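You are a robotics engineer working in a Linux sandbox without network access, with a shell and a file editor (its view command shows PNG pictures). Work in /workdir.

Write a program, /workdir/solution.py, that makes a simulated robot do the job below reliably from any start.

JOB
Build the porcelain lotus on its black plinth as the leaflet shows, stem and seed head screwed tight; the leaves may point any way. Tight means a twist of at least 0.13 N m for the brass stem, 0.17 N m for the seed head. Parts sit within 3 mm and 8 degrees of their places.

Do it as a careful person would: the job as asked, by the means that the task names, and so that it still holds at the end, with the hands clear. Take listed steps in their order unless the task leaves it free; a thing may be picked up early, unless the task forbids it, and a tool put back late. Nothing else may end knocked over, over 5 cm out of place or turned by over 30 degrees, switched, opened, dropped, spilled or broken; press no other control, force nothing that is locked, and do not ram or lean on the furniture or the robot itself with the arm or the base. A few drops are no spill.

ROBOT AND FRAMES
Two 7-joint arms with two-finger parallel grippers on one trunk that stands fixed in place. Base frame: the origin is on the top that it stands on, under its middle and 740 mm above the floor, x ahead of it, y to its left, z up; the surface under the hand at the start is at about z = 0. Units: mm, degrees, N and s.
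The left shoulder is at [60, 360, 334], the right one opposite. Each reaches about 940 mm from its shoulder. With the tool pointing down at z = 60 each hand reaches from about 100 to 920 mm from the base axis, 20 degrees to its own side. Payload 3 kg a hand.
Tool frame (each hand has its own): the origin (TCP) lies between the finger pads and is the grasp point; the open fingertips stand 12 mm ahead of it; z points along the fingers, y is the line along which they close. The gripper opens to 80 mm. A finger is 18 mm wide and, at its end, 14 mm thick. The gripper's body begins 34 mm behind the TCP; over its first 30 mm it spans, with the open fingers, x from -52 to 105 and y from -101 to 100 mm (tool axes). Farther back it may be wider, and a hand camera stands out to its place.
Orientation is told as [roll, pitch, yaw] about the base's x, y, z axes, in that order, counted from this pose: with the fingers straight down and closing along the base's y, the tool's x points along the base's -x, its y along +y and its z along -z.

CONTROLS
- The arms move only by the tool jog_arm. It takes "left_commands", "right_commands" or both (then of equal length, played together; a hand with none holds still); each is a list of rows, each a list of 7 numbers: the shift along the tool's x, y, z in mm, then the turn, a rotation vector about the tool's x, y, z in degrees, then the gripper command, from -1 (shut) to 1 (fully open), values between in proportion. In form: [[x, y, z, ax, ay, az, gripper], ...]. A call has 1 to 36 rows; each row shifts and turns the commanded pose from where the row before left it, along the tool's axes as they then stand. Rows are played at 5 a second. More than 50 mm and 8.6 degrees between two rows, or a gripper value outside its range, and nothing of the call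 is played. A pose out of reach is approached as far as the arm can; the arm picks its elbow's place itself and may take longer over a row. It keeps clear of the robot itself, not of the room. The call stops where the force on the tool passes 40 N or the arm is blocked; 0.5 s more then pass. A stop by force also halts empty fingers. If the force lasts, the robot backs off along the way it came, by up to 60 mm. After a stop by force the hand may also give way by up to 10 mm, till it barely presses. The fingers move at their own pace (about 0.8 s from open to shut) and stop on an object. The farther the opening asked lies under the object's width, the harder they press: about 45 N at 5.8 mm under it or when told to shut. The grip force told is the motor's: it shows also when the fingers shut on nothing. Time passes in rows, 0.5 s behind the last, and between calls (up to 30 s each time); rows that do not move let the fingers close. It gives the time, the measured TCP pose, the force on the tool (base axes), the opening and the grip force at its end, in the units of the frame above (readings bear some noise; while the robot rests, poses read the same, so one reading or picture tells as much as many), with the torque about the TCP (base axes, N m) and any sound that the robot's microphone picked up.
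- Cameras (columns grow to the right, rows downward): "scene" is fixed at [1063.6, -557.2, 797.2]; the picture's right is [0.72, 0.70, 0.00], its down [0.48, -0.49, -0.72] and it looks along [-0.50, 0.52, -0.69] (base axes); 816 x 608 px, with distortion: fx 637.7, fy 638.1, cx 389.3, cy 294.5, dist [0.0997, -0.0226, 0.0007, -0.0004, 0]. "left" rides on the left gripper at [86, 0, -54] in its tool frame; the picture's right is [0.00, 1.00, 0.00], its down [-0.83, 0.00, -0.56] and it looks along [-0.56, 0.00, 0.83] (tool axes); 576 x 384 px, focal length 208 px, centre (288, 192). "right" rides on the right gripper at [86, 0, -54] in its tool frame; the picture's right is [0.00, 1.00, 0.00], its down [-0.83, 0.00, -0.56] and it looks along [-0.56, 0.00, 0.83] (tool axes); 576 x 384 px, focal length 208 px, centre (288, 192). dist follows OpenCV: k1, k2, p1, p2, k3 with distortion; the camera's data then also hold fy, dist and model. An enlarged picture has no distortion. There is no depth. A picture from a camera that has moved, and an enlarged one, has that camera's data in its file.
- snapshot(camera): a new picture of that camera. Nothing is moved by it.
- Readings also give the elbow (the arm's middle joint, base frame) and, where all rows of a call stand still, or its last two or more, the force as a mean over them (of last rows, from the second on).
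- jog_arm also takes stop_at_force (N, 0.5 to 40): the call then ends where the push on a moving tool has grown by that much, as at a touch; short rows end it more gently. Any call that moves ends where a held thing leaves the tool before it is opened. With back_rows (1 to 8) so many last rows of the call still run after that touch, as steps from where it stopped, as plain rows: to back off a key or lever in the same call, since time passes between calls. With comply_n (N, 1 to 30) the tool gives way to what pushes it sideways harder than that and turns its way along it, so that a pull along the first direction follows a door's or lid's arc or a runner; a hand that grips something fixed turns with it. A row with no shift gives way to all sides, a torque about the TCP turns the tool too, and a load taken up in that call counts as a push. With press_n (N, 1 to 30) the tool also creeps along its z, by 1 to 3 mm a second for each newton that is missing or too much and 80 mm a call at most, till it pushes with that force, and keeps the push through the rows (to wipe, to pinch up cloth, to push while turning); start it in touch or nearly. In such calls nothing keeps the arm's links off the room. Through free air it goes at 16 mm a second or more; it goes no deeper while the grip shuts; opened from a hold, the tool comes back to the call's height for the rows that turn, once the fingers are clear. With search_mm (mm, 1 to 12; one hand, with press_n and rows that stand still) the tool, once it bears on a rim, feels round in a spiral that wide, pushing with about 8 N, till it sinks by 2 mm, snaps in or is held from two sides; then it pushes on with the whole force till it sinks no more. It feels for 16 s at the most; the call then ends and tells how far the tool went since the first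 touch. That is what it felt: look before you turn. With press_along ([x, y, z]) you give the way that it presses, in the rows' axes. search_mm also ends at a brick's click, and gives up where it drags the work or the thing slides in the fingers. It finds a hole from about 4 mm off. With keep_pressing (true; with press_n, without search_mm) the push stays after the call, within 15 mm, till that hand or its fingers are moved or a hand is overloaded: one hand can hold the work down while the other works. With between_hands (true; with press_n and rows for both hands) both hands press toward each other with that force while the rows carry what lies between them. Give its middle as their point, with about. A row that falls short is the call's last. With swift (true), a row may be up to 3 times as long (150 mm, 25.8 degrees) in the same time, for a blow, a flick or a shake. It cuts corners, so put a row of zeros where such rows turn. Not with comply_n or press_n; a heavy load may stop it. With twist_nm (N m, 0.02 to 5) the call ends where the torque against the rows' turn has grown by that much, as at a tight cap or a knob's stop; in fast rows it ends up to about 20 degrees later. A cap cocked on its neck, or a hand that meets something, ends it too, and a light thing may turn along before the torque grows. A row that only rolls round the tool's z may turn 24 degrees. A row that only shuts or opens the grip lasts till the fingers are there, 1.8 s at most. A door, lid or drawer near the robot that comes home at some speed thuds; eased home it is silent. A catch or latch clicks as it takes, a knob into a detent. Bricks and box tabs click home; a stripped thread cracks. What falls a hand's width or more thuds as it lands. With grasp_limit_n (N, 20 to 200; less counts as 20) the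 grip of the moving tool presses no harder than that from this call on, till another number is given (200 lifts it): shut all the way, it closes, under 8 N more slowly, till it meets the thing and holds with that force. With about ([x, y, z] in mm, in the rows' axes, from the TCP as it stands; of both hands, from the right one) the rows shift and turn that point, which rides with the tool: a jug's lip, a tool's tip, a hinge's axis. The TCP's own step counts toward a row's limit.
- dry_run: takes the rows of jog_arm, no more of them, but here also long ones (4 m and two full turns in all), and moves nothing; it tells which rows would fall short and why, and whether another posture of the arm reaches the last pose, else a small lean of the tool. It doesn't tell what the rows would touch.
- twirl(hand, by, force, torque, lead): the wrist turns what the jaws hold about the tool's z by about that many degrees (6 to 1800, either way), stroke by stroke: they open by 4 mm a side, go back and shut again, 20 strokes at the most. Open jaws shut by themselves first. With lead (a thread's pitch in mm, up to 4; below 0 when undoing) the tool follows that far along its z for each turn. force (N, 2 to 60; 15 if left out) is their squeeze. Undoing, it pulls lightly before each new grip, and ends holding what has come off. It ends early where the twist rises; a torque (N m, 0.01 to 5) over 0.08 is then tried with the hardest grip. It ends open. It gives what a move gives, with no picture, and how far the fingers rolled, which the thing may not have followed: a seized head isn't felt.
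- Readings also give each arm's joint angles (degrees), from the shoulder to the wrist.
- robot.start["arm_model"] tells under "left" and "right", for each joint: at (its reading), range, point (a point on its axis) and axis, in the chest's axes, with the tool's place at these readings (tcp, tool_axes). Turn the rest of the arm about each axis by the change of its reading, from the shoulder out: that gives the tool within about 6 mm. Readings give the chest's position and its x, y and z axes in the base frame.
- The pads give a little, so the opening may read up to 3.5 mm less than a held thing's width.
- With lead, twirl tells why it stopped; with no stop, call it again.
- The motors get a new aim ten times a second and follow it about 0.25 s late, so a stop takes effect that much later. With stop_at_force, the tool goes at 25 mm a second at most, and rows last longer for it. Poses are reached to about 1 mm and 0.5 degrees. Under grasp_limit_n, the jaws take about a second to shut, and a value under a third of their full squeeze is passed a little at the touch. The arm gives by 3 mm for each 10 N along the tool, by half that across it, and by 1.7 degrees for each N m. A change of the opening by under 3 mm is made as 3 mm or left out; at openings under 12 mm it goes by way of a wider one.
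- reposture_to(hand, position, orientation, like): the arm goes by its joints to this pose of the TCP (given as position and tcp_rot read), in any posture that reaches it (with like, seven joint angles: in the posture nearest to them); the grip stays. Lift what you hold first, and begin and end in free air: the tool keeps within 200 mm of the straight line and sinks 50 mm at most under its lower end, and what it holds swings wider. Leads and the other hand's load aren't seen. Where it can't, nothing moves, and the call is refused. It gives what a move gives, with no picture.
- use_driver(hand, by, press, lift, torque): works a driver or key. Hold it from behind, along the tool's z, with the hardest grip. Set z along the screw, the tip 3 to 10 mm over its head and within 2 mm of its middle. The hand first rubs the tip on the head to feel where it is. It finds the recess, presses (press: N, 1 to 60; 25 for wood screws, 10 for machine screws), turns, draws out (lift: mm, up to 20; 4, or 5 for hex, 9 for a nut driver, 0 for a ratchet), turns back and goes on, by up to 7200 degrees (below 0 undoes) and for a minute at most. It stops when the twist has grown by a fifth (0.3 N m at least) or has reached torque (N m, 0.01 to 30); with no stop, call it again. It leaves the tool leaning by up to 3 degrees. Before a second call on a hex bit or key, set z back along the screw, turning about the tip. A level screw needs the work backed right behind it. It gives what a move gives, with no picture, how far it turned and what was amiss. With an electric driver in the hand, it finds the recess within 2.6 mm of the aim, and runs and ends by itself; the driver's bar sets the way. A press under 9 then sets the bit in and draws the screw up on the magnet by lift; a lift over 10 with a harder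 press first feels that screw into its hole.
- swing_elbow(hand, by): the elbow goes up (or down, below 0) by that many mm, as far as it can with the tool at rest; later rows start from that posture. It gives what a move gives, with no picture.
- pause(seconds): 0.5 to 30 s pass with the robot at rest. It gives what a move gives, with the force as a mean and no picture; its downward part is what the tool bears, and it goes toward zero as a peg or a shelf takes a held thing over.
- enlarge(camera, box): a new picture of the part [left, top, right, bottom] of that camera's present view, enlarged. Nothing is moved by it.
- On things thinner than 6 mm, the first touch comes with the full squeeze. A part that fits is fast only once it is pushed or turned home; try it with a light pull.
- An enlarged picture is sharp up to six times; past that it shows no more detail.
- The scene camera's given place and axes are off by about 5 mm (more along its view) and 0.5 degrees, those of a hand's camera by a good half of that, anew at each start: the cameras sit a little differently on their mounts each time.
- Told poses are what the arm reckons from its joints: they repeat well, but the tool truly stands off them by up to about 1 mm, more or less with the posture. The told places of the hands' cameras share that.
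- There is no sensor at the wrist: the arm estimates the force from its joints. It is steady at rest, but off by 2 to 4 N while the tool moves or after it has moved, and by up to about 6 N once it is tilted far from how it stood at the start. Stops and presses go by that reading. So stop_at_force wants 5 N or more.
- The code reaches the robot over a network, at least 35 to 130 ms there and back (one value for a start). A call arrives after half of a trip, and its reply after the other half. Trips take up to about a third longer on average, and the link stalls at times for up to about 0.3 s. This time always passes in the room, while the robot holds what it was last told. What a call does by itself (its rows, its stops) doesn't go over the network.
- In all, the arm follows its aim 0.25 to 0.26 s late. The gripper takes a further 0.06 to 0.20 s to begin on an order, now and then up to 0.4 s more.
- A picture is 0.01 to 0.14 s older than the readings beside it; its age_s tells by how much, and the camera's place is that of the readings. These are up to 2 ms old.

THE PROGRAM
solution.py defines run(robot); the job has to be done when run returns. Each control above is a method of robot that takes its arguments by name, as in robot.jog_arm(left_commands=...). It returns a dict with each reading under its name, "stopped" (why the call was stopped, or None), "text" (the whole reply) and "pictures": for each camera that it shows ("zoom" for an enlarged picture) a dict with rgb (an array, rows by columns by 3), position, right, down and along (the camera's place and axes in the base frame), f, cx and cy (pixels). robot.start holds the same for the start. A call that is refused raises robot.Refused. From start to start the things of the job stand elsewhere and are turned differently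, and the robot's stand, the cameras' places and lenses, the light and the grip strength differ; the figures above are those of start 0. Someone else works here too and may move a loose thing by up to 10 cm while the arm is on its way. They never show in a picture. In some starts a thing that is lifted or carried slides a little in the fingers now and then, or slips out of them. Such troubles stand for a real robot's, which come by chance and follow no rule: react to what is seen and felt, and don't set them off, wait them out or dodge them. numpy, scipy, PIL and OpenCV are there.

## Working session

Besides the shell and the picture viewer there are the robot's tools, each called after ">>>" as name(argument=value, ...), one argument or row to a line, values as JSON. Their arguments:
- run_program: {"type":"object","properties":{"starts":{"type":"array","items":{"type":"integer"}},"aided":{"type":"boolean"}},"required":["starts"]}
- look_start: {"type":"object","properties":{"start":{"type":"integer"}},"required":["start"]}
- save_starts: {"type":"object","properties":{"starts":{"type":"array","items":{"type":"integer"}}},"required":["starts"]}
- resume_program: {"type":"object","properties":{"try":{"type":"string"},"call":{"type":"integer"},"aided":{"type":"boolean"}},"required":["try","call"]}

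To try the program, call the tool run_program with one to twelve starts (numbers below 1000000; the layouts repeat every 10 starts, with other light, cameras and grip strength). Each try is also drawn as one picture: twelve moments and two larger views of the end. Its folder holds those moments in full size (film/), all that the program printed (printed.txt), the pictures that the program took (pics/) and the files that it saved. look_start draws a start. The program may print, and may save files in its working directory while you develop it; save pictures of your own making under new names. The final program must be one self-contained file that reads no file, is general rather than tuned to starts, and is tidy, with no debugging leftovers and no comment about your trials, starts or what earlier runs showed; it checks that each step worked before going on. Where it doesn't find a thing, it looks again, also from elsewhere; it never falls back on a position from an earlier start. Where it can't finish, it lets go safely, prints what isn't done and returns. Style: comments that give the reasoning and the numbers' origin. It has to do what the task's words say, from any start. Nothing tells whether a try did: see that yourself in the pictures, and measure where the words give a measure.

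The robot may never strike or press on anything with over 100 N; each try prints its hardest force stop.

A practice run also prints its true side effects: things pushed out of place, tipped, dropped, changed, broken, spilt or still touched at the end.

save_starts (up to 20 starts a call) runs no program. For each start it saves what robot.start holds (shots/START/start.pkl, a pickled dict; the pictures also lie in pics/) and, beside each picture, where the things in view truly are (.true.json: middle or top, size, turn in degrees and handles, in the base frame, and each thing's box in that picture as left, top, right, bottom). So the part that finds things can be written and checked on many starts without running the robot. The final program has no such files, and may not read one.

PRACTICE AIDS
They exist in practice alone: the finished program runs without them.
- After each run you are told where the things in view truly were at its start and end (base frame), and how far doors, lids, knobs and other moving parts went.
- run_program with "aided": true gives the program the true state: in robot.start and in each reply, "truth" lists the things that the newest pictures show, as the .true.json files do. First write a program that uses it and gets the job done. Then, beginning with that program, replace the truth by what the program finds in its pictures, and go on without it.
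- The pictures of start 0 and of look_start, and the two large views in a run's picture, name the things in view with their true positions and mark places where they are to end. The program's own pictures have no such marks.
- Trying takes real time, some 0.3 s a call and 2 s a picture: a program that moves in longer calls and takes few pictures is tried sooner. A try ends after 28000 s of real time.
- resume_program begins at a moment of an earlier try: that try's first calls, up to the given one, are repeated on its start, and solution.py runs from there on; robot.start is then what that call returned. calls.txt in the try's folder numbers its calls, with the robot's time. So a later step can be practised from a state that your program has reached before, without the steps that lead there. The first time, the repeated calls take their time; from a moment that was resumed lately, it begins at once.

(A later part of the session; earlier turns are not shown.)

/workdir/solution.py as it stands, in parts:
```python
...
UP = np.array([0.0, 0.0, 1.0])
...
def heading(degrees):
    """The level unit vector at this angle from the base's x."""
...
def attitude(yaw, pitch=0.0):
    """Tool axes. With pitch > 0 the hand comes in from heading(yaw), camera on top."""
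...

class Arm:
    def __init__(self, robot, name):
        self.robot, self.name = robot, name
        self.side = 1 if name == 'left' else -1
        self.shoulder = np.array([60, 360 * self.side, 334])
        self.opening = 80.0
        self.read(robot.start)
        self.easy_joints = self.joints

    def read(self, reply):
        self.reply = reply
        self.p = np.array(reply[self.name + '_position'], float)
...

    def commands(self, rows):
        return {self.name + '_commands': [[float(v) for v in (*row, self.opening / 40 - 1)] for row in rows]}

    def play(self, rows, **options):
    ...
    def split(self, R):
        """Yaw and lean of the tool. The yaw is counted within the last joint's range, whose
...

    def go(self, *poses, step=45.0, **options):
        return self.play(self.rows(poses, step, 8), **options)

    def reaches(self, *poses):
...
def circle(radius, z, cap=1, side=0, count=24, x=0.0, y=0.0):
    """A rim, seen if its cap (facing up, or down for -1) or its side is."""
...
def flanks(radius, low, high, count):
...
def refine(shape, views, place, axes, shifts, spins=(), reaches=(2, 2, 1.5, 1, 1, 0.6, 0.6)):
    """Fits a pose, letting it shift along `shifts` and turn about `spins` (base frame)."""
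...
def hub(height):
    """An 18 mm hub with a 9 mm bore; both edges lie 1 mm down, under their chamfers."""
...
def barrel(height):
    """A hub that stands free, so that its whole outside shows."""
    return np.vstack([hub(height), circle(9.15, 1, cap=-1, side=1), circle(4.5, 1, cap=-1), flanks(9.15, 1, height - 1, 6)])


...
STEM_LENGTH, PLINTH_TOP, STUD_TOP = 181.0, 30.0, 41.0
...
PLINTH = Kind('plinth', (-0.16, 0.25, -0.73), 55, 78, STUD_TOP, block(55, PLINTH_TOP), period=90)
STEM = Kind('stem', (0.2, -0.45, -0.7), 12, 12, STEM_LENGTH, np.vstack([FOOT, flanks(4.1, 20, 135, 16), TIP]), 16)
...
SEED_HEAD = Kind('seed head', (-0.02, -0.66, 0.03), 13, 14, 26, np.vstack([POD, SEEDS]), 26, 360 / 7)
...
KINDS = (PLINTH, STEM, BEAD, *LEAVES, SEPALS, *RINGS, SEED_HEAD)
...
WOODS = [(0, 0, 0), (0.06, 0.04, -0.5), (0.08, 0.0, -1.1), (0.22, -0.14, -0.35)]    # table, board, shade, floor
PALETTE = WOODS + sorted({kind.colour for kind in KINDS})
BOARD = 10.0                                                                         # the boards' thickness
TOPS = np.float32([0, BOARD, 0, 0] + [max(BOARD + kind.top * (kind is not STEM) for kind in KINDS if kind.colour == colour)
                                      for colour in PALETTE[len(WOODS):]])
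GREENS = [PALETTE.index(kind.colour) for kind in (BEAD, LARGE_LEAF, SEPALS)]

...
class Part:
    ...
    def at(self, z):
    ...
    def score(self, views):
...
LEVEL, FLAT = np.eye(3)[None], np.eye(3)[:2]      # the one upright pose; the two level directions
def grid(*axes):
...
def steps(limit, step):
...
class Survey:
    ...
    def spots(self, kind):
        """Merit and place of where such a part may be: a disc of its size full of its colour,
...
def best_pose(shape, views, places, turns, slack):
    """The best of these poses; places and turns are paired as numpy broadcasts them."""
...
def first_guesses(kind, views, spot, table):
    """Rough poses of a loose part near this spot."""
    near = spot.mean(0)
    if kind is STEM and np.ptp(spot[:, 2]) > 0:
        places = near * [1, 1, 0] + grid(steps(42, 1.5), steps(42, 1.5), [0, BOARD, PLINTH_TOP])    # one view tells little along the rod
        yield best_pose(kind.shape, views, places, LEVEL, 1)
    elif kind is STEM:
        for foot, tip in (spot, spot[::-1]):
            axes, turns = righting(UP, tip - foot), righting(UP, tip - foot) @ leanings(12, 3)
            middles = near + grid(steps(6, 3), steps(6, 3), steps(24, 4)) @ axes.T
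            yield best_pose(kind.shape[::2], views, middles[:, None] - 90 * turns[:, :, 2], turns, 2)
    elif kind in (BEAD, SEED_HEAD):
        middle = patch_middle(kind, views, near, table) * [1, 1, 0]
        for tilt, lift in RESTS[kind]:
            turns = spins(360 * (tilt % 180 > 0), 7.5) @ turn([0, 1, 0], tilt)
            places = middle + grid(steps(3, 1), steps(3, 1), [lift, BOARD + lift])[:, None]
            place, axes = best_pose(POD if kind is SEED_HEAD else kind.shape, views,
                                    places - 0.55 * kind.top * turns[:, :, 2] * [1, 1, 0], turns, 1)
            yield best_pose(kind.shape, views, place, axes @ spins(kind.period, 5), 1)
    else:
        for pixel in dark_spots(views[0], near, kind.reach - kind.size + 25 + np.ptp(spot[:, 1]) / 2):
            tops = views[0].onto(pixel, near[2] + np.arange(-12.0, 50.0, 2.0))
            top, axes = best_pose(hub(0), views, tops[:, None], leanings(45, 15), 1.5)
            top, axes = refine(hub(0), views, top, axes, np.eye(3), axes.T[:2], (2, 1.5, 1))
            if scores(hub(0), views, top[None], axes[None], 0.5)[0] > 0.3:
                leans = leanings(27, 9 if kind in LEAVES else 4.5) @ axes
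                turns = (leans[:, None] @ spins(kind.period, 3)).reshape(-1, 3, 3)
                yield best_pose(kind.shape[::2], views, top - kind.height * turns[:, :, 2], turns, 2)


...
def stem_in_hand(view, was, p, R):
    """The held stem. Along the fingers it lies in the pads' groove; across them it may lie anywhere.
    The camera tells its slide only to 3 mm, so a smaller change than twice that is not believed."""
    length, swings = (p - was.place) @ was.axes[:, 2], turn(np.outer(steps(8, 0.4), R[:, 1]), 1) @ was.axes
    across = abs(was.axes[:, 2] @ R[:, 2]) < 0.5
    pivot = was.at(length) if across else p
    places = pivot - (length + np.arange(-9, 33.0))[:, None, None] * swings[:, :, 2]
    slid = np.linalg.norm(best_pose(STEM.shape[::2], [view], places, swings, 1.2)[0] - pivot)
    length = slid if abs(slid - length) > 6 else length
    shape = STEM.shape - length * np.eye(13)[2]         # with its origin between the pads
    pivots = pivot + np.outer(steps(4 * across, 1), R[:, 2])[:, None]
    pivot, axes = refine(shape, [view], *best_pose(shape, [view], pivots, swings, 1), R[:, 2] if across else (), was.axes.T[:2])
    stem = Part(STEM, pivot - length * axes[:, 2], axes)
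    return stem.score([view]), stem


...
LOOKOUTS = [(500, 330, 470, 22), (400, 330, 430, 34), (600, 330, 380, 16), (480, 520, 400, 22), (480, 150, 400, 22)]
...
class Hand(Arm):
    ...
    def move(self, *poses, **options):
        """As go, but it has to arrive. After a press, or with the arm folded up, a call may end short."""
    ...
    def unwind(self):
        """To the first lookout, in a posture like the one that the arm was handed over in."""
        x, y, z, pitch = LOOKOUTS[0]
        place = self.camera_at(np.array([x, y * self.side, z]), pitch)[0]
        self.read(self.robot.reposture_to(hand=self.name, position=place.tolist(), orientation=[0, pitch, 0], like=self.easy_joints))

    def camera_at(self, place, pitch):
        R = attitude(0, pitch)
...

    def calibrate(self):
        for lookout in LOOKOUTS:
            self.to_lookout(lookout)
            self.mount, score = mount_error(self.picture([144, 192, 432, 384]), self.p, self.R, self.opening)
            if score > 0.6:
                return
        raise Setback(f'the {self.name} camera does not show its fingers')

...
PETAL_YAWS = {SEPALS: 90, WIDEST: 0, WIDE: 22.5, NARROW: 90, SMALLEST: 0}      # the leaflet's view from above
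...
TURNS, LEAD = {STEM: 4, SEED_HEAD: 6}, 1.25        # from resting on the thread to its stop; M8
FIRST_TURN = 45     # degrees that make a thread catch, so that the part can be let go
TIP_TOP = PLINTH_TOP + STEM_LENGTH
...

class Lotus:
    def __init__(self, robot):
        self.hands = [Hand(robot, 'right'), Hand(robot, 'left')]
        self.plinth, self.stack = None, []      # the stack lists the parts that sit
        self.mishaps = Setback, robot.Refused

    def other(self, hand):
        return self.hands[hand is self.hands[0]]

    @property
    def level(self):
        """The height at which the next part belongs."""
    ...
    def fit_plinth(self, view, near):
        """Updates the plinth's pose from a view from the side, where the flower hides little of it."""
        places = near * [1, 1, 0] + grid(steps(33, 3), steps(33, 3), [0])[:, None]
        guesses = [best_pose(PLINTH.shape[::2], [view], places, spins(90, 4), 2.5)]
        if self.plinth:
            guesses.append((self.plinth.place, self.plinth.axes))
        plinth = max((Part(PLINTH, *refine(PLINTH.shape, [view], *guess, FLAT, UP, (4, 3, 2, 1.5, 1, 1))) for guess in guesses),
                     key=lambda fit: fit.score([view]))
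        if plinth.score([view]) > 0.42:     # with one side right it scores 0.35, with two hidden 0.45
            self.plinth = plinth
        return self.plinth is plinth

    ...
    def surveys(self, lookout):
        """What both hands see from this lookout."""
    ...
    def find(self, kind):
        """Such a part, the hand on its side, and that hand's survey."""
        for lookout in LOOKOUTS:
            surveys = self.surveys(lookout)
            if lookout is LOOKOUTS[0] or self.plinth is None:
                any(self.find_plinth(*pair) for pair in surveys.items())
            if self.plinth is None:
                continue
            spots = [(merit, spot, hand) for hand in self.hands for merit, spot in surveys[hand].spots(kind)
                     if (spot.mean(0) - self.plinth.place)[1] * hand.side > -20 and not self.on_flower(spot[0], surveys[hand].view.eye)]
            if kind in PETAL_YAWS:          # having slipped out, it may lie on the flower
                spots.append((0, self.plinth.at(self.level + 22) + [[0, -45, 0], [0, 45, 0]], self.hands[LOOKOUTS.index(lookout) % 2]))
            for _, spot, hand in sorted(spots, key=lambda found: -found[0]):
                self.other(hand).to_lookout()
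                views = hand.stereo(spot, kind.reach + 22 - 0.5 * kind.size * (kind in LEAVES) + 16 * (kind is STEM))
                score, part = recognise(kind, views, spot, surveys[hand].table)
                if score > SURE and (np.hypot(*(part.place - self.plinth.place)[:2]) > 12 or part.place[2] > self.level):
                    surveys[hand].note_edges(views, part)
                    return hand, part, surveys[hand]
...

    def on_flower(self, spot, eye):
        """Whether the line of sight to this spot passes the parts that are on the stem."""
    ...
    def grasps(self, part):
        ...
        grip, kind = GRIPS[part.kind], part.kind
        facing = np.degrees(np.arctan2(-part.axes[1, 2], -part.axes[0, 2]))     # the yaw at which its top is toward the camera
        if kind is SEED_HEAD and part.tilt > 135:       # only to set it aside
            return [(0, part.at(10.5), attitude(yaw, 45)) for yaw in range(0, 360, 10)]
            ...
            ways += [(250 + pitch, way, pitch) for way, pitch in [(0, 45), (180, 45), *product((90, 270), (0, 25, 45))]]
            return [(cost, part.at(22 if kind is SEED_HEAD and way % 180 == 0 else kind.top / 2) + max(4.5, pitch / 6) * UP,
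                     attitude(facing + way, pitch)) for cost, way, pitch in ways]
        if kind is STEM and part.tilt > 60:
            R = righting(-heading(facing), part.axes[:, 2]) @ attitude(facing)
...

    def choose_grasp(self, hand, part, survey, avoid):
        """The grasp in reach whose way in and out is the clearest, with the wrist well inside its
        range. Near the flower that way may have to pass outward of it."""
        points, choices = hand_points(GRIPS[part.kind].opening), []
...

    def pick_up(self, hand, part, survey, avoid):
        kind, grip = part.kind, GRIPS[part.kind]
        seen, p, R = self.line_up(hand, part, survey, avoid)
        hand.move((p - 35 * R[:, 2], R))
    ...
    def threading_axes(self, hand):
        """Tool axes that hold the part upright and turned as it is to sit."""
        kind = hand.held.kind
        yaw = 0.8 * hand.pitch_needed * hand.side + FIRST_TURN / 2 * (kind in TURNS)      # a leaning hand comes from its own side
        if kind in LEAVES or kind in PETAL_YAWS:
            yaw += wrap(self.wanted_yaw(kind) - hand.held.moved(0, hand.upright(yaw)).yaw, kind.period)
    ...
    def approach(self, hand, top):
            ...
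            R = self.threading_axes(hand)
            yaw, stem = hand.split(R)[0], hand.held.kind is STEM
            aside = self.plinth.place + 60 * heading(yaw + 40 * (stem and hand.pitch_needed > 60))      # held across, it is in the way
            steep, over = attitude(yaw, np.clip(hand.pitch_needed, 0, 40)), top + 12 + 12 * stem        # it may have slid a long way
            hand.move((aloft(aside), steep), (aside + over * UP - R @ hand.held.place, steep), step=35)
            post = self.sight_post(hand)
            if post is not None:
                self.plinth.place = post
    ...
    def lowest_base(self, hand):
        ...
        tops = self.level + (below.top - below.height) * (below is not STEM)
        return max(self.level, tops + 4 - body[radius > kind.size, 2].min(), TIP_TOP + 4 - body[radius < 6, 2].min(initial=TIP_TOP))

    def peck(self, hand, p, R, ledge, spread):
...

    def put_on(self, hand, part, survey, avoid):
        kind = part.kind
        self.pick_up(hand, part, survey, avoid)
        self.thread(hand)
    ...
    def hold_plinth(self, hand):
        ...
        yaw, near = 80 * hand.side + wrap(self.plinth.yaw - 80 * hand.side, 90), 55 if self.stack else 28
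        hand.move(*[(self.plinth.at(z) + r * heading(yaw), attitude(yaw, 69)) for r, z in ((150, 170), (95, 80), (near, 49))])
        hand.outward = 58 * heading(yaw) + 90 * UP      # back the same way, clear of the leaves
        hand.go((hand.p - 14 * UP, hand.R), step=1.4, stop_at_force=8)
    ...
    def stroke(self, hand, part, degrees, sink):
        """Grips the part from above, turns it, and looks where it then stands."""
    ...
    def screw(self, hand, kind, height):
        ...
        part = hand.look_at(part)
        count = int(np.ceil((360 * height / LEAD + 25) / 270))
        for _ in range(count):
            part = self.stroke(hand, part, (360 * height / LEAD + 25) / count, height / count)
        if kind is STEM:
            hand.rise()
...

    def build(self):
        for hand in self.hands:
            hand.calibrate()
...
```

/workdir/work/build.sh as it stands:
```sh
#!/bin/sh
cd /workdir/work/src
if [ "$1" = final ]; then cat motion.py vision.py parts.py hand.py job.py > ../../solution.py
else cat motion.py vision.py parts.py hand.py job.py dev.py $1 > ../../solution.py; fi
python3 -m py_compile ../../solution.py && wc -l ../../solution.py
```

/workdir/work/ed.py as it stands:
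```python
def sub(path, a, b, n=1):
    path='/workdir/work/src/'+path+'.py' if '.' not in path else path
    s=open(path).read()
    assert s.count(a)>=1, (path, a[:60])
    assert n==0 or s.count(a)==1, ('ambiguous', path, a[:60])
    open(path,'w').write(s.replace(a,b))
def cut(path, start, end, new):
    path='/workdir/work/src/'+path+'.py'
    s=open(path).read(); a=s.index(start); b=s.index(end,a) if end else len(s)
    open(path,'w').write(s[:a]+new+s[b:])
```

```bash
cd /workdir/work; cat > e16.py <<'EOF'
from ed import *
sub('motion', """class Arm:
    def __init__""", '''class Arm:
    """Turns poses in the base frame into the rows that the robot takes, and keeps its last readings."""

    def __init__''')
sub('motion', """    def commands(self, rows):
""", '''    def commands(self, rows):
        """Adds the gripper command, which runs from -1 to 1 over the 80 mm of opening."""
''')
sub('motion', """    def go(self, *poses, step=45.0, **options):
""", '''    def go(self, *poses, step=45.0, **options):
        """A row may be 50 mm and 8.6 degrees at most."""
''')
sub('motion', """(clockwise from above) while advancing along it.\"\"\"""", """(clockwise from above) while advancing along it; 24 degrees a row at most.\"\"\"""")
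sub('parts', """    return np.vstack([hub(height), circle(9.15, 1, cap=-1, side=1), circle(4.5, 1, cap=-1), flanks(9.15, 1, height - 1, 6)])
""", """    underside = [circle(9.15, 1, cap=-1, side=1), circle(4.5, 1, cap=-1)]
    return np.vstack([hub(height), *underside, flanks(9.15, 1, height - 1, 6)])
""")
sub('parts', """TOPS = np.float32([0, BOARD, 0, 0] + [max(BOARD + kind.top * (kind is not STEM) for kind in KINDS if kind.colour == colour)
                                      for colour in PALETTE[len(WOODS):]])
""", """# How high a thing of each colour may stand; the thin stem is left out.
TOPS = np.float32([0, BOARD, 0, 0] + [BOARD + max(k.top * (k is not STEM) for k in KINDS if k.colour == colour)
                                      for colour in PALETTE[len(WOODS):]])
""")
sub('parts', """    if kind is STEM and np.ptp(spot[:, 2]) > 0:
        places = near * [1, 1, 0] + grid(steps(42, 1.5), steps(42, 1.5), [0, BOARD, PLINTH_TOP])    # one view tells little along the rod
""", """    if kind is STEM and np.ptp(spot[:, 2]) > 0:     # upright; the survey tells its distance only to 40 mm
        places = near * [1, 1, 0] + grid(steps(42, 1.5), steps(42, 1.5), [0, BOARD, PLINTH_TOP])
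""")
sub('parts', """    pivot, axes = refine(shape, [view], *best_pose(shape, [view], pivots, swings, 1), R[:, 2] if across else (), was.axes.T[:2])
""", """    guess = best_pose(shape, [view], pivots, swings, 1)
    pivot, axes = refine(shape, [view], *guess, R[:, 2] if across else (), was.axes.T[:2])
""")
sub('hand', """        self.read(self.robot.reposture_to(hand=self.name, position=place.tolist(), orientation=[0, pitch, 0], like=self.easy_joints))
""", """        self.read(self.robot.reposture_to(hand=self.name, position=place.tolist(), orientation=[0, pitch, 0],
                                          like=self.easy_joints))
""")
sub('hand', """    def calibrate(self):
""", '''    def calibrate(self):
        """The camera sits a few mm off its told place, which is more than a bore forgives."""
''')
sub('job', """        plinth = max((Part(PLINTH, *refine(PLINTH.shape, [view], *guess, FLAT, UP, (4, 3, 2, 1.5, 1, 1))) for guess in guesses),
                     key=lambda fit: fit.score([view]))
""", """        fits = [Part(PLINTH, *refine(PLINTH.shape, [view], *guess, FLAT, UP, (4, 3, 2, 1.5, 1, 1))) for guess in guesses]
        plinth = max(fits, key=lambda fit: fit.score([view]))
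""")
sub('job', """                     if (spot.mean(0) - self.plinth.place)[1] * hand.side > -20 and not self.on_flower(spot[0], surveys[hand].view.eye)]
            if kind in PETAL_YAWS:          # having slipped out, it may lie on the flower
                spots.append((0, self.plinth.at(self.level + 22) + [[0, -45, 0], [0, 45, 0]], self.hands[LOOKOUTS.index(lookout) % 2]))
""", """                     if (spot.mean(0) - self.plinth.place)[1] * hand.side > -20
                     and not self.on_flower(spot[0], surveys[hand].view.eye)]
            if kind in PETAL_YAWS:          # having slipped out, it may lie on the flower
                across = self.plinth.at(self.level + 22) + [[0, -45, 0], [0, 45, 0]]
                spots.append((0, across, self.hands[LOOKOUTS.index(lookout) % 2]))
""")
sub('job', """        facing = np.degrees(np.arctan2(-part.axes[1, 2], -part.axes[0, 2]))     # the yaw at which its top is toward the camera
""", """        facing = np.degrees(np.arctan2(*-part.axes[1::-1, 2]))      # the yaw at which its top is toward the camera
""")
sub('job', """            return [(cost, part.at(22 if kind is SEED_HEAD and way % 180 == 0 else kind.top / 2) + max(4.5, pitch / 6) * UP,
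                     attitude(facing + way, pitch)) for cost, way, pitch in ways]
""", """            along = {0: 22 if kind is SEED_HEAD else kind.top / 2, 90: kind.top / 2}
            return [(cost, part.at(along[way % 180]) + max(4.5, pitch / 6) * UP, attitude(facing + way, pitch))
                    for cost, way, pitch in ways]       # raised, so that the fingertips stay off the table
""")
sub('job', """        \"\"\"Tool axes that hold the part upright and turned as it is to sit.\"\"\"
        kind = hand.held.kind
        yaw = 0.8 * hand.pitch_needed * hand.side + FIRST_TURN / 2 * (kind in TURNS)      # a leaning hand comes from its own side
""", """        \"\"\"Tool axes that hold the part upright and turned as it is to sit. A leaning hand comes from its own side.\"\"\"
        kind = hand.held.kind
        yaw = 0.8 * hand.pitch_needed * hand.side + FIRST_TURN / 2 * (kind in TURNS)
""")
sub('job', """            yaw, stem = hand.split(R)[0], hand.held.kind is STEM
            aside = self.plinth.place + 60 * heading(yaw + 40 * (stem and hand.pitch_needed > 60))      # held across, it is in the way
            steep, over = attitude(yaw, np.clip(hand.pitch_needed, 0, 40)), top + 12 + 12 * stem        # it may have slid a long way
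""", """            yaw, stem = hand.split(R)[0], hand.held.kind is STEM
            across = stem and hand.pitch_needed > 60        # then the rod runs under the camera
            aside = self.plinth.place + 60 * heading(yaw + 40 * across)
            steep = attitude(yaw, np.clip(hand.pitch_needed, 0, 40))
            over = top + 12 + 12 * stem                     # the stem may have slid a long way
""")
sub('job', """        return max(self.level, tops + 4 - body[radius > kind.size, 2].min(), TIP_TOP + 4 - body[radius < 6, 2].min(initial=TIP_TOP))
""", """        outside, overhead = body[radius > kind.size, 2].min(), body[radius < 6, 2].min(initial=TIP_TOP)
        return max(self.level, tops + 4 - outside, TIP_TOP + 4 - overhead)
""")
sub('job', """        hand.move(*[(self.plinth.at(z) + r * heading(yaw), attitude(yaw, 69)) for r, z in ((150, 170), (95, 80), (near, 49))])
""", """        way_in = (150, 170), (95, 80), (near, 49)       # distance from the stem and height: under the petals
        hand.move(*[(self.plinth.at(z) + r * heading(yaw), attitude(yaw, 69)) for r, z in way_in])
""")
sub('job', """class Lotus:
    def __init__""", '''class Lotus:
    """The work in progress: where the plinth stands and what is on it."""

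    def __init__''')
sub('job', """    def pick_up(self, hand, part, survey, avoid):
""", '''    def pick_up(self, hand, part, survey, avoid):
        """The last 35 mm are felt for, and the opening tells whether the jaws have the part."""
''')
sub('job', """    def put_on(self, hand, part, survey, avoid):
""", '''    def put_on(self, hand, part, survey, avoid):
        """A loose part slides the rest of its way down the stem; a threaded one is turned till it holds."""
''')
sub('job', """    def choose_grasp(self, hand, part, survey, avoid):
        \"\"\"The grasp in reach whose way in and out is the clearest, with the wrist well inside its
        range. Near the flower that way may have to pass outward of it.\"\"\"""", """    def choose_grasp(self, hand, part, survey, avoid):
        \"\"\"The grasp in reach whose way in and out is the clearest, with the wrist well inside its
        range. Near the flower that way may have to pass outward of it. The costs are weighed so
        that 100 is worth going to the next best pitch; `avoid` lists the grasps that have failed.\"\"\"""")
sub('job', """        count = int(np.ceil((360 * height / LEAD + 25) / 270))
        for _ in range(count):
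            part = self.stroke(hand, part, (360 * height / LEAD + 25) / count, height / count)
""", """        degrees = 360 * height / LEAD + 25      # the pads lose a little on each stroke
        count = int(np.ceil(degrees / 270))
        for _ in range(count):
            part = self.stroke(hand, part, degrees / count, height / count)
""")
sub('job', """    def build(self):
""", """    def build(self):
""")
EOF
python3 e16.py; ./build.sh final; awk 'length>122{print FNR": "$0}' ../solution.py; python3 - <<'EOF'
import numpy as np
a=np.random.rand(3,3)
print(np.arctan2(-a[1,2],-a[0,2]), np.arctan2(*-a[1::-1,2]))
EOF
cp -r src src_v9; python3 t_grasp.py src > g_new.txt 2>&1; python3 t_grasp.py src_v8 > g_old.txt 2>&1; diff g_old.txt g_new.txt | head; wc -l g_new.txt
```

```text
1512 ../../solution.py
-2.275224986478324 -2.275224986478324
126 g_new.txt
```

```bash
cd /workdir/work; cp ../solution.py final_v9.py; md5sum ../solution.py
```

```text
aaff2952e606ca42ee7385e189f5ee9e  ../solution.py
```

>>> run_program(
  starts=[110,111,112,113,114,115,116,117,118,119],
  aided=false,
)

```text
start 110: the program ran to its end; ended at 845 s after 650 calls; force stops 0; side effects: none; picture: runs/028_start110/film.png
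truly, at the start (base frame, mm): lotus plinth middle [470.0, -10.0, 21.0], turned 90.0 degrees; stem bead middle [699.0, -288.0, 9.0], turned -77.0 degrees; large lotus leaf middle [611.0, -337.0, 17.0], turned -93.0 degrees; stem bead middle [488.0, -414.0, 19.0], turned -119.0 degrees; small lotus leaf middle [516.0, -329.0, 17.0], turned -87.0 degrees; stem bead middle [495.0, -228.0, 19.0], turned 89.0 degrees; sepal ring middle [395.0, -415.0, 16.0], turned -170.0 degrees; widest petal ring middle [371.0, 353.0, 32.0], turned -42.0 degrees; wide petal ring middle [620.0, 231.0, 30.0], turned 99.0 degrees; narrow petal ring middle [590.0, 387.0, 26.0], turned 85.0 degrees; smallest petal ring middle [500.0, 213.0, 22.0], turned 89.0 degrees; brass stem middle [400.0, -236.0, 101.0], turned 179.0 degrees; seed head middle [405.0, 214.0, 23.0], turned 179.0 degrees; petal board middle [521.0, 288.0, 5.0], turned 89.0 degrees; stem board middle [498.0, -308.0, 10.0], turned 89.0 degrees; lotus leaflet middle [179.0, 12.0, 133.0], turned 88.0 degrees
truly, at the end (base frame, mm): lotus plinth middle [472.0, -16.0, 21.0], turned 75.0 degrees; stem bead middle [472.0, -16.0, 119.0], turned -63.0 degrees; large lotus leaf middle [518.0, -28.0, 71.0], turned -14.0 degrees; stem bead middle [473.0, -16.0, 87.0], turned -103.0 degrees; small lotus leaf middle [507.0, -25.0, 103.0], turned -15.0 degrees; stem bead middle [473.0, -16.0, 55.0], turned 73.0 degrees; sepal ring middle [469.0, -14.0, 134.0], turned 143.0 degrees; widest petal ring middle [472.0, -16.0, 162.0], turned -61.0 degrees; wide petal ring middle [472.0, -16.0, 175.0], turned 97.0 degrees; narrow petal ring middle [473.0, -14.0, 186.0], turned 75.0 degrees; smallest petal ring middle [472.0, -16.0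, 197.0], turned 44.0 degrees; brass stem middle [472.0, -16.0, 121.0], turned -174.0 degrees; seed head middle [473.0, -16.0, 213.0], turned -172.0 degrees; petal board middle [521.0, 288.0, 5.0], turned 89.0 degrees; stem board middle [498.0, -308.0, 10.0], turned 89.0 degrees
the narrow ring is no longer where it was

start 111: the program ran to its end; ended at 800 s after 641 calls; force stops 0; side effects: none; picture: runs/028_start111/film.png
truly, at the start (base frame, mm): lotus plinth middle [470.0, -10.0, 21.0], turned 90.0 degrees; stem bead middle [620.0, -220.0, 19.0], turned 90.0 degrees; large lotus leaf middle [609.0, -326.0, 17.0], turned -92.0 degrees; stem bead middle [432.0, -355.0, 19.0], turned 125.0 degrees; small lotus leaf middle [513.0, -320.0, 17.0], turned -86.0 degrees; stem bead middle [490.0, -220.0, 19.0], turned 90.0 degrees; sepal ring middle [382.0, -416.0, 16.0], turned 93.0 degrees; widest petal ring middle [397.0, 389.0, 32.0], turned 162.0 degrees; wide petal ring middle [611.0, 232.0, 30.0], turned 96.0 degrees; narrow petal ring middle [593.0, 393.0, 26.0], turned -163.0 degrees; smallest petal ring middle [490.0, 220.0, 22.0], turned 86.0 degrees; brass stem middle [395.0, -230.0, 101.0], turned 180.0 degrees; seed head middle [395.0, 226.0, 23.0], turned 176.0 degrees; petal board middle [515.0, 293.0, 5.0], turned 86.0 degrees; stem board middle [495.0, -300.0, 10.0], turned 90.0 degrees
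truly, at the end (base frame, mm): lotus plinth middle [469.0, -9.0, 21.0], turned 89.0 degrees; large lotus leaf middle [516.0, -9.0, 71.0], turned 0.0 degrees; stem bead middle [470.0, -9.0, 55.0], turned -24.0 degrees; small lotus leaf middle [504.0, -12.0, 103.0], turned -4.0 degrees; stem bead middle [469.0, -9.0, 87.0], turned 94.0 degrees; widest petal ring middle [468.0, -9.0, 162.0], turned 179.0 degrees; wide petal ring middle [469.0, -9.0, 175.0], turned 112.0 degrees; narrow petal ring middle [467.0, -10.0, 186.0], turned -168.0 degrees; smallest petal ring middle [468.0, -9.0, 197.0], turned 60.0 degrees; brass stem middle [469.0, -9.0, 121.0], turned -158.0 degrees; seed head middle [469.0, -9.0, 213.0], turned -166.0 degrees; petal board middle [515.0, 293.0, 5.0], turned 86.0 degrees; stem board middle [495.0, -300.0, 10.0], turned 90.0 degrees
the jaws did not close on the smallest ring

start 112: the program ran to its end; ended at 808 s after 645 calls; force stops 0; side effects: none; picture: runs/028_start112/film.png
truly, at the start (base frame, mm): lotus plinth middle [470.0, 40.0, 21.0], turned 90.0 degrees; stem bead middle [620.0, -170.0, 19.0], turned 90.0 degrees; large lotus leaf middle [609.0, -276.0, 17.0], turned -92.0 degrees; stem bead middle [555.0, -170.0, 19.0], turned 90.0 degrees; small lotus leaf middle [513.0, -270.0, 17.0], turned -86.0 degrees; stem bead middle [490.0, -170.0, 19.0], turned 90.0 degrees; sepal ring middle [413.0, -347.0, 16.0], turned -122.0 degrees; widest petal ring middle [400.0, 386.0, 32.0], turned 79.0 degrees; wide petal ring middle [601.0, 289.0, 30.0], turned 99.0 degrees; narrow petal ring middle [631.0, 412.0, 26.0], turned -168.0 degrees; smallest petal ring middle [481.0, 271.0, 22.0], turned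 89.0 degrees; brass stem middle [395.0, -180.0, 101.0], turned 180.0 degrees; petal board middle [502.0, 346.0, 5.0], turned 89.0 degrees; stem board middle [495.0, -250.0, 10.0], turned 90.0 degrees; lotus leaflet middle [190.0, 40.0, 133.0], turned 90.0 degrees
truly, at the end (base frame, mm): lotus plinth middle [472.0, 40.0, 21.0], turned 87.0 degrees; stem bead middle [471.0, 41.0, 119.0], turned 84.0 degrees; large lotus leaf middle [519.0, 34.0, 71.0], turned -8.0 degrees; stem bead middle [472.0, 40.0, 87.0], turned 87.0 degrees; small lotus leaf middle [507.0, 37.0, 103.0], turned -7.0 degrees; stem bead middle [472.0, 40.0, 55.0], turned 90.0 degrees; sepal ring middle [469.0, 38.0, 134.0], turned -131.0 degrees; widest petal ring middle [472.0, 41.0, 162.0], turned 88.0 degrees; wide petal ring middle [472.0, 40.0, 175.0], turned 109.0 degrees; narrow petal ring middle [470.0, 40.0, 186.0], turned -170.0 degrees; smallest petal ring middle [472.0, 41.0, 197.0], turned 56.0 degrees; brass stem middle [472.0, 40.0, 121.0], turned -161.0 degrees; seed head middle [472.0, 40.0, 213.0], turned -161.0 degrees; petal board middle [502.0, 346.0, 5.0], turned 89.0 degrees; stem board middle [495.0, -250.0, 10.0], turned 90.0 degrees

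start 113: the program ran to its end; ended at 821 s after 645 calls; force stops 0; side effects: none; picture: runs/028_start113/film.png
truly, at the start (base frame, mm): lotus plinth middle [470.0, -10.0, 21.0], turned 90.0 degrees; stem bead middle [620.0, -220.0, 19.0], turned 90.0 degrees; large lotus leaf middle [608.0, -327.0, 17.0], turned -92.0 degrees; stem bead middle [587.0, -439.0, 9.0], turned 1.0 degrees; small lotus leaf middle [512.0, -321.0, 17.0], turned -86.0 degrees; stem bead middle [490.0, -220.0, 19.0], turned 90.0 degrees; sepal ring middle [408.0, -397.0, 16.0], turned -92.0 degrees; widest petal ring middle [380.0, 388.0, 32.0], turned -177.0 degrees; wide petal ring middle [595.0, 225.0, 30.0], turned 100.0 degrees; narrow petal ring middle [569.0, 432.0, 17.0], turned 72.0 degrees; smallest petal ring middle [475.0, 205.0, 22.0], turned 90.0 degrees; brass stem middle [395.0, -230.0, 101.0], turned 180.0 degrees; seed head middle [544.0, 342.0, 23.0], turned 116.0 degrees; stem board middle [495.0, -300.0, 10.0], turned 90.0 degrees; petal board middle [495.0, 280.0, 5.0], turned 90.0 degrees; lotus leaflet middle [174.0, 6.0, 133.0], turned 89.0 degrees
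truly, at the end (base frame, mm): lotus plinth middle [470.0, -10.0, 21.0], turned 90.0 degrees; stem bead middle [470.0, -10.0, 87.0], turned 87.0 degrees; large lotus leaf middle [517.0, -14.0, 71.0], turned -6.0 degrees; stem bead middle [469.0, -9.0, 119.0], turned 141.0 degrees; small lotus leaf middle [505.0, -12.0, 103.0], turned -4.0 degrees; stem bead middle [470.0, -10.0, 55.0], turned 89.0 degrees; sepal ring middle [467.0, -12.0, 134.0], turned -126.0 degrees; widest petal ring middle [469.0, -10.0, 162.0], turned 179.0 degrees; wide petal ring middle [469.0, -10.0, 175.0], turned 112.0 degrees; narrow petal ring middle [469.0, -8.0, 186.0], turned 91.0 degrees; smallest petal ring middle [469.0, -9.0, 197.0], turned 58.0 degrees; brass stem middle [470.0, -10.0, 121.0], turned -158.0 degrees; seed head middle [470.0, -10.0, 213.0], turned 138.0 degrees; stem board middle [495.0, -300.0, 10.0], turned 90.0 degrees; petal board middle [495.0, 279.0, 5.0], turned 90.0 degrees

start 114: the program ran to its end; ended at 806 s after 621 calls; force stops 0; side effects: none; picture: runs/028_start114/film.png
truly, at the start (base frame, mm): lotus plinth middle [470.0, -10.0, 21.0], turned 90.0 degrees; stem bead middle [620.0, -220.0, 19.0], turned 90.0 degrees; large lotus leaf middle [609.0, -326.0, 17.0], turned -92.0 degrees; stem bead middle [555.0, -220.0, 19.0], turned 90.0 degrees; small lotus leaf middle [513.0, -320.0, 17.0], turned -86.0 degrees; stem bead middle [490.0, -220.0, 19.0], turned 90.0 degrees; sepal ring middle [425.0, -383.0, 16.0], turned -69.0 degrees; widest petal ring middle [400.0, 373.0, 32.0], turned -63.0 degrees; wide petal ring middle [615.0, 249.0, 30.0], turned 103.0 degrees; narrow petal ring middle [544.0, 456.0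, 16.0], turned 98.0 degrees; smallest petal ring middle [496.0, 223.0, 22.0], turned 93.0 degrees; brass stem middle [395.0, -230.0, 101.0], turned 180.0 degrees; seed head middle [402.0, 219.0, 23.0], turned -177.0 degrees; stem board middle [495.0, -300.0, 10.0], turned 90.0 degrees; petal board middle [513.0, 299.0, 5.0], turned 93.0 degrees
truly, at the end (base frame, mm): lotus plinth middle [472.0, -15.0, 21.0], turned 85.0 degrees; large lotus leaf middle [519.0, -22.0, 71.0], turned -9.0 degrees; stem bead middle [473.0, -15.0, 87.0], turned 80.0 degrees; small lotus leaf middle [507.0, -19.0, 103.0], turned -7.0 degrees; stem bead middle [473.0, -15.0, 55.0], turned 83.0 degrees; sepal ring middle [473.0, -17.0, 134.0], turned -60.0 degrees; widest petal ring middle [472.0, -15.0, 162.0], turned -51.0 degrees; wide petal ring middle [472.0, -15.0, 175.0], turned 107.0 degrees; narrow petal ring middle [472.0, -13.0, 186.0], turned 84.0 degrees; smallest petal ring middle [472.0, -14.0, 197.0], turned 54.0 degrees; brass stem middle [472.0, -15.0, 121.0], turned -162.0 degrees; seed head middle [472.0, -15.0, 213.0], turned -158.0 degrees; petal board middle [513.0, 299.0, 5.0], turned 93.0 degrees; stem board middle [495.0, -300.0, 10.0], turned 90.0 degrees

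start 115: the program ran to its end; ended at 777 s after 616 calls; force stops 0; side effects: none; picture: runs/028_start115/film.png
truly, at the start (base frame, mm): lotus plinth middle [470.0, -10.0, 21.0], turned 90.0 degrees; stem bead middle [620.0, -411.0, 19.0], turned -144.0 degrees; large lotus leaf middle [608.0, -327.0, 17.0], turned -92.0 degrees; stem bead middle [555.0, -220.0, 19.0], turned 90.0 degrees; small lotus leaf middle [512.0, -321.0, 17.0], turned -86.0 degrees; stem bead middle [490.0, -220.0, 19.0], turned 90.0 degrees; sepal ring middle [422.0, -416.0, 16.0], turned -57.0 degrees; widest petal ring middle [393.0, 345.0, 32.0], turned -157.0 degrees; wide petal ring middle [615.0, 238.0, 30.0], turned 101.0 degrees; narrow petal ring middle [598.0, 389.0, 26.0], turned 158.0 degrees; smallest petal ring middle [495.0, 216.0, 22.0], turned 91.0 degrees; brass stem middle [395.0, -230.0, 101.0], turned 180.0 degrees; seed head middle [400.0, 215.0, 23.0], turned -179.0 degrees; petal board middle [514.0, 292.0, 5.0], turned 91.0 degrees; stem board middle [495.0, -300.0, 10.0], turned 90.0 degrees
truly, at the end (base frame, mm): lotus plinth middle [469.0, -10.0, 21.0], turned 89.0 degrees; stem bead middle [468.0, -10.0, 119.0], turned -151.0 degrees; large lotus leaf middle [516.0, -14.0, 71.0], turned -4.0 degrees; stem bead middle [469.0, -10.0, 55.0], turned 87.0 degrees; small lotus leaf middle [504.0, -13.0, 103.0], turned -4.0 degrees; stem bead middle [469.0, -10.0, 87.0], turned 91.0 degrees; sepal ring middle [469.0, -12.0, 134.0], turned -56.0 degrees; widest petal ring middle [468.0, -10.0, 162.0], turned -138.0 degrees; wide petal ring middle [468.0, -10.0, 175.0], turned 110.0 degrees; narrow petal ring middle [467.0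, -9.0, 186.0], turned 139.0 degrees; smallest petal ring middle [468.0, -10.0, 197.0], turned 59.0 degrees; brass stem middle [469.0, -10.0, 121.0], turned -159.0 degrees; seed head middle [469.0, -10.0, 213.0], turned -156.0 degrees; petal board middle [514.0, 292.0, 5.0], turned 91.0 degrees; stem board middle [495.0, -300.0, 10.0], turned 90.0 degrees

start 116: the program ran to its end; ended at 805 s after 622 calls; force stops 0; side effects: none; picture: runs/028_start116/film.png
truly, at the start (base frame, mm): lotus plinth middle [470.0, 40.0, 21.0], turned 90.0 degrees; stem bead middle [620.0, -170.0, 19.0], turned 90.0 degrees; large lotus leaf middle [609.0, -276.0, 17.0], turned -92.0 degrees; stem bead middle [555.0, -170.0, 19.0], turned 90.0 degrees; small lotus leaf middle [513.0, -270.0, 17.0], turned -86.0 degrees; stem bead middle [490.0, -170.0, 19.0], turned 90.0 degrees; sepal ring middle [401.0, -350.0, 16.0], turned -57.0 degrees; widest petal ring middle [351.0, 420.0, 29.0], turned -151.0 degrees; wide petal ring middle [624.0, 299.0, 30.0], turned 101.0 degrees; narrow petal ring middle [617.0, 430.0, 26.0], turned 79.0 degrees; smallest petal ring middle [504.0, 277.0, 22.0], turned 91.0 degrees; brass stem middle [395.0, -180.0, 101.0], turned 180.0 degrees; seed head middle [409.0, 276.0, 23.0], turned -179.0 degrees; stem board middle [495.0, -250.0, 10.0], turned 90.0 degrees; petal board middle [523.0, 353.0, 5.0], turned 91.0 degrees; lotus leaflet middle [172.0, 56.0, 133.0], turned 89.0 degrees
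truly, at the end (base frame, mm): lotus plinth middle [470.0, 40.0, 21.0], turned 90.0 degrees; stem bead middle [469.0, 40.0, 119.0], turned 85.0 degrees; large lotus leaf middle [517.0, 37.0, 71.0], turned -4.0 degrees; stem bead middle [470.0, 40.0, 55.0], turned 91.0 degrees; small lotus leaf middle [505.0, 39.0, 103.0], turned -3.0 degrees; stem bead middle [470.0, 40.0, 87.0], turned 83.0 degrees; sepal ring middle [470.0, 38.0, 134.0], turned -59.0 degrees; widest petal ring middle [470.0, 40.0, 162.0], turned -138.0 degrees; wide petal ring middle [470.0, 40.0, 175.0], turned 110.0 degrees; narrow petal ring middle [470.0, 42.0, 186.0], turned 86.0 degrees; smallest petal ring middle [469.0, 40.0, 197.0], turned 58.0 degrees; brass stem middle [470.0, 40.0, 121.0], turned -157.0 degrees; seed head middle [470.0, 40.0, 213.0], turned -156.0 degrees; petal board middle [523.0, 353.0, 5.0], turned 91.0 degrees; stem board middle [495.0, -250.0, 10.0], turned 90.0 degrees

start 117: the program ran to its end; ended at 920 s after 710 calls; force stops 0; side effects: none; picture: runs/028_start117/film.png
truly, at the start (base frame, mm): lotus plinth middle [470.0, -10.0, 21.0], turned 90.0 degrees; stem bead middle [403.0, -445.0, 9.0], turned -5.0 degrees; large lotus leaf middle [608.0, -327.0, 17.0], turned -92.0 degrees; stem bead middle [471.0, -406.0, 19.0], turned -91.0 degrees; small lotus leaf middle [512.0, -321.0, 17.0], turned -86.0 degrees; stem bead middle [490.0, -220.0, 19.0], turned 90.0 degrees; sepal ring middle [405.0, -342.0, 16.0], turned 90.0 degrees; widest petal ring middle [417.0, 433.0, 24.0], turned 164.0 degrees; wide petal ring middle [595.0, 225.0, 30.0], turned 100.0 degrees; narrow petal ring middle [595.0, 366.0, 26.0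], turned -59.0 degrees; smallest petal ring middle [419.0, 299.0, 22.0], turned 99.0 degrees; brass stem middle [395.0, -230.0, 101.0], turned 180.0 degrees; seed head middle [346.0, 299.0, 23.0], turned 57.0 degrees; petal board middle [495.0, 280.0, 5.0], turned 90.0 degrees; stem board middle [495.0, -300.0, 10.0], turned 90.0 degrees
truly, at the end (base frame, mm): lotus plinth middle [468.0, -10.0, 21.0], turned 89.0 degrees; stem bead middle [469.0, -10.0, 55.0], turned -176.0 degrees; large lotus leaf middle [515.0, -12.0, 71.0], turned -3.0 degrees; stem bead middle [467.0, -10.0, 119.0], turned -96.0 degrees; small lotus leaf middle [504.0, -13.0, 103.0], turned -4.0 degrees; stem bead middle [469.0, -10.0, 87.0], turned 86.0 degrees; sepal ring middle [467.0, -7.0, 134.0], turned 88.0 degrees; widest petal ring middle [468.0, -10.0, 162.0], turned 179.0 degrees; wide petal ring middle [468.0, -10.0, 175.0], turned 112.0 degrees; narrow petal ring middle [467.0, -12.0, 186.0], turned -115.0 degrees; smallest petal ring middle [468.0, -10.0, 197.0], turned 59.0 degrees; brass stem middle [468.0, -10.0, 121.0], turned -158.0 degrees; seed head middle [468.0, -10.0, 213.0], turned 79.0 degrees; stem board middle [495.0, -300.0, 10.0], turned 90.0 degrees; petal board middle [495.0, 280.0, 5.0], turned 90.0 degrees
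the bead is no longer where it was
the narrow ring slipped out

start 118: the program ran to its end; ended at 965 s after 690 calls; force stops 0; side effects: none; picture: runs/028_start118/film.png
truly, at the start (base frame, mm): lotus plinth middle [470.0, -10.0, 21.0], turned 90.0 degrees; stem bead middle [672.0, -370.0, 9.0], turned -10.0 degrees; large lotus leaf middle [608.0, -327.0, 17.0], turned -92.0 degrees; stem bead middle [555.0, -220.0, 19.0], turned 90.0 degrees; small lotus leaf middle [512.0, -321.0, 17.0], turned -86.0 degrees; stem bead middle [423.0, -434.0, 9.0], turned 176.0 degrees; sepal ring middle [405.0, -342.0, 16.0], turned 90.0 degrees; widest petal ring middle [424.0, 381.0, 32.0], turned 98.0 degrees; wide petal ring middle [610.0, 236.0, 30.0], turned 102.0 degrees; narrow petal ring middle [659.0, 382.0, 26.0], turned -119.0 degrees; smallest petal ring middle [560.0, 367.0, 22.0], turned -171.0 degrees; brass stem middle [395.0, -230.0, 101.0], turned 180.0 degrees; seed head middle [215.0, 303.0, 13.0], turned -70.0 degrees; petal board middle [509.0, 288.0, 5.0], turned 92.0 degrees; stem board middle [495.0, -300.0, 10.0], turned 90.0 degrees
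truly, at the end (base frame, mm): lotus plinth middle [469.0, -11.0, 21.0], turned 90.0 degrees; large lotus leaf middle [516.0, -14.0, 71.0], turned -4.0 degrees; stem bead middle [470.0, -10.0, 55.0], turned 89.0 degrees; small lotus leaf middle [505.0, -12.0, 103.0], turned -1.0 degrees; stem bead middle [469.0, -10.0, 87.0], turned 96.0 degrees; sepal ring middle [468.0, -8.0, 134.0], turned 88.0 degrees; widest petal ring middle [469.0, -10.0, 162.0], turned 90.0 degrees; wide petal ring middle [469.0, -10.0, 175.0], turned 113.0 degrees; narrow petal ring middle [468.0, -12.0, 186.0], turned -114.0 degrees; smallest petal ring middle [469.0, -10.0, 197.0], turned 121.0 degrees; brass stem middle [469.0, -11.0, 121.0], turned -157.0 degrees; seed head middle [469.0, -11.0, 213.0], turned -37.0 degrees; petal board middle [509.0, 288.0, 5.0], turned 92.0 degrees; stem board middle [495.0, -300.0, 10.0], turned 90.0 degrees
something is in the way to the bead
the small leaf is no longer where it was

start 119: the program ran to its end; ended at 786 s after 632 calls; force stops 0; side effects: none; picture: runs/028_start119/film.png
truly, at the start (base frame, mm): lotus plinth middle [470.0, -10.0, 21.0], turned 90.0 degrees; stem bead middle [699.0, -323.0, 9.0], turned -72.0 degrees; large lotus leaf middle [609.0, -326.0, 17.0], turned -92.0 degrees; stem bead middle [555.0, -220.0, 19.0], turned 90.0 degrees; small lotus leaf middle [513.0, -320.0, 17.0], turned -86.0 degrees; stem bead middle [521.0, -402.0, 19.0], turned -126.0 degrees; sepal ring middle [410.0, -404.0, 16.0], turned -56.0 degrees; widest petal ring middle [374.0, 336.0, 32.0], turned -167.0 degrees; wide petal ring middle [595.0, 225.0, 30.0], turned 100.0 degrees; narrow petal ring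 middle [607.0, 361.0, 26.0], turned 111.0 degrees; smallest petal ring middle [475.0, 205.0, 22.0], turned 90.0 degrees; brass stem middle [395.0, -230.0, 101.0], turned 180.0 degrees; seed head middle [380.0, 205.0, 23.0], turned -180.0 degrees; petal board middle [495.0, 280.0, 5.0], turned 90.0 degrees; stem board middle [495.0, -300.0, 10.0], turned 90.0 degrees
truly, at the end (base frame, mm): lotus plinth middle [470.0, -11.0, 21.0], turned 88.0 degrees; stem bead middle [469.0, -11.0, 119.0], turned -46.0 degrees; large lotus leaf middle [517.0, -15.0, 71.0], turned -6.0 degrees; stem bead middle [470.0, -11.0, 87.0], turned 86.0 degrees; small lotus leaf middle [505.0, -14.0, 103.0], turned -6.0 degrees; stem bead middle [471.0, -11.0, 55.0], turned -91.0 degrees; sepal ring middle [470.0, -13.0, 134.0], turned -56.0 degrees; widest petal ring middle [469.0, -11.0, 162.0], turned 179.0 degrees; wide petal ring middle [469.0, -11.0, 175.0], turned 112.0 degrees; narrow petal ring middle [469.0, -9.0, 186.0], turned 90.0 degrees; smallest petal ring middle [469.0, -11.0, 197.0], turned 59.0 degrees; brass stem middle [470.0, -11.0, 121.0], turned -159.0 degrees; seed head middle [470.0, -11.0, 213.0], turned -158.0 degrees; stem board middle [495.0, -300.0, 10.0], turned 90.0 degrees; petal board middle [495.0, 280.0, 5.0], turned 90.0 degrees
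```

```bash
cd /workdir/work; cat > chk.py <<'EOF'
# start, plinth yaw, sepal, widest, wide, narrow, smallest, stem
import sys
def w(a,p): return (a+p/2)%p-p/2
def chk(rows):
    for s,P,*r in rows:
        d=P-90; out=[]
        for v,t,p in zip(r,(90,0,22.5,90,0),(72,45,45,360/7,60)):
            out.append('   ?' if v is None else f'{w(v-d-t,p):4.0f}')
        print(s,'plinth',d,'rings',*out,'stem',round(w(r[5]-P,360)))
if __name__=='__main__':
    chk([(110,75,143,-61,97,75,44,-174),(111,89,None,179,112,-168,60,-158),(112,87,-131,88,109,-170,56,-161),(113,90,-126,179,112,91,58,-158),
    (114,85,-60,-51,107,84,54,-162),(115,89,-56,-138,110,139,59,-159),(116,90,-59,-138,110,86,58,-157),(117,89,88,179,112,-115,59,-158),(118,90,88,90,113,-114,121,-157),(119,88,-56,179,112,90,59,-159)])
EOF
python3 chk.py; tail -75 ../runs/028_start110/calls.txt | awk '{printf "%s:%s ", $2, substr($4,1,3)}'; echo; tail -50 ../runs/028_start113/calls.txt | awk '{printf "%s:%s ", $2, substr($4,1,3)}'; ls ../runs/028_start110/pics | tail -30 | tr '\n' ' '
```

```text
110 plinth -15 rings   -4   -1   -0    0   -1 stem 111
111 plinth -1 rings    ?    0    0    0    1 stem 113
112 plinth -3 rings   -2    1   -0    0   -1 stem 112
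113 plinth 0 rings    0   -1   -0    1   -2 stem 112
114 plinth -5 rings   -1   -1   -0   -1   -1 stem 113
115 plinth -1 rings   -1   -2   -2   -1    0 stem 112
116 plinth 0 rings   -5   -3   -2   -4   -2 stem 113
117 plinth -1 rings   -1    0    0    2    0 stem 113
118 plinth 0 rings   -2    0    0    2    1 stem 113
119 plinth -2 rings    0    1    2    2    1 stem 113
758.2:jog 761.2:jog 761.7:enl 762.7:jog 763.5:jog 764.2:jog 765.3:jog 768.3:jog 769.5:jog 772.5:jog 772.9:enl 773.9:jog 774.7:jog 775.5:jog 776.7:jog 779.6:jog 780.9:jog 783.8:jog 784.3:enl 785.3:jog 786.1:jog 787.1:jog 787.9:jog 788.9:jog 789.7:jog 790.2:enl 791.1:jog 792.0:jog 792.8:jog 794.2:jog 795.1:jog 796.1:jog 796.9:jog 797.4:enl 798.3:jog 799.1:jog 800.1:jog 802.3:jog 803.3:jog 805.5:jog 806.2:enl 807.1:jog 807.9:jog 808.7:jog 809.9:jog 810.7:jog 811.9:jog 812.7:jog 813.2:enl 814.1:jog 814.9:jog 815.7:jog 816.7:jog 819.0:jog 820.5:jog 822.7:jog 823.2:enl 824.2:jog 825.0:jog 825.8:jog 826.8:jog 827.5:jog 828.8:jog 829.5:jog 830.0:enl 831.2:jog 832.0:jog 832.8:jog 833.9:jog 834.8:jog 836.6:jog 840.0:jog 842.4:jog 842.9:enl 844.9:jog 
767.8:jog 768.5:jog 769.3:jog 770.3:jog 771.1:jog 772.2:jog 773.1:jog 773.6:enl 774.5:jog 776.1:jog 776.9:jog 777.8:jog 780.0:jog 781.0:jog 783.1:jog 783.6:enl 784.5:jog 785.4:jog 786.1:jog 787.1:jog 787.9:jog 789.5:jog 790.2:jog 790.7:enl 791.6:jog 792.4:jog 793.3:jog 794.3:jog 796.5:jog 797.4:jog 799.6:jog 800.1:enl 801.0:jog 801.7:jog 802.5:jog 803.5:jog 804.3:jog 805.4:jog 806.3:jog 806.8:enl 807.9:jog 808.7:jog 809.5:jog 810.4:jog 811.4:jog 813.2:jog 816.5:jog 818.9:jog 819.4:enl 821.3:jog 590_zoom.json 590_zoom.png 598_zoom.json 598_zoom.png 606_zoom.json 606_zoom.png 614_zoom.json 614_zoom.png 622_zoom.json 622_zoom.png 630_zoom.json 630_zoom.png 638_zoom.json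 638_zoom.png 646_zoom.json 646_zoom.png 654_zoom.json 654_zoom.png 662_zoom.json 662_zoom.png 669_zoom.json 669_zoom.png 677_zoom.json 677_zoom.png 685_zoom.json 685_zoom.png 694_zoom.json 694_zoom.png 703_zoom.json 703_zoom.png 
```

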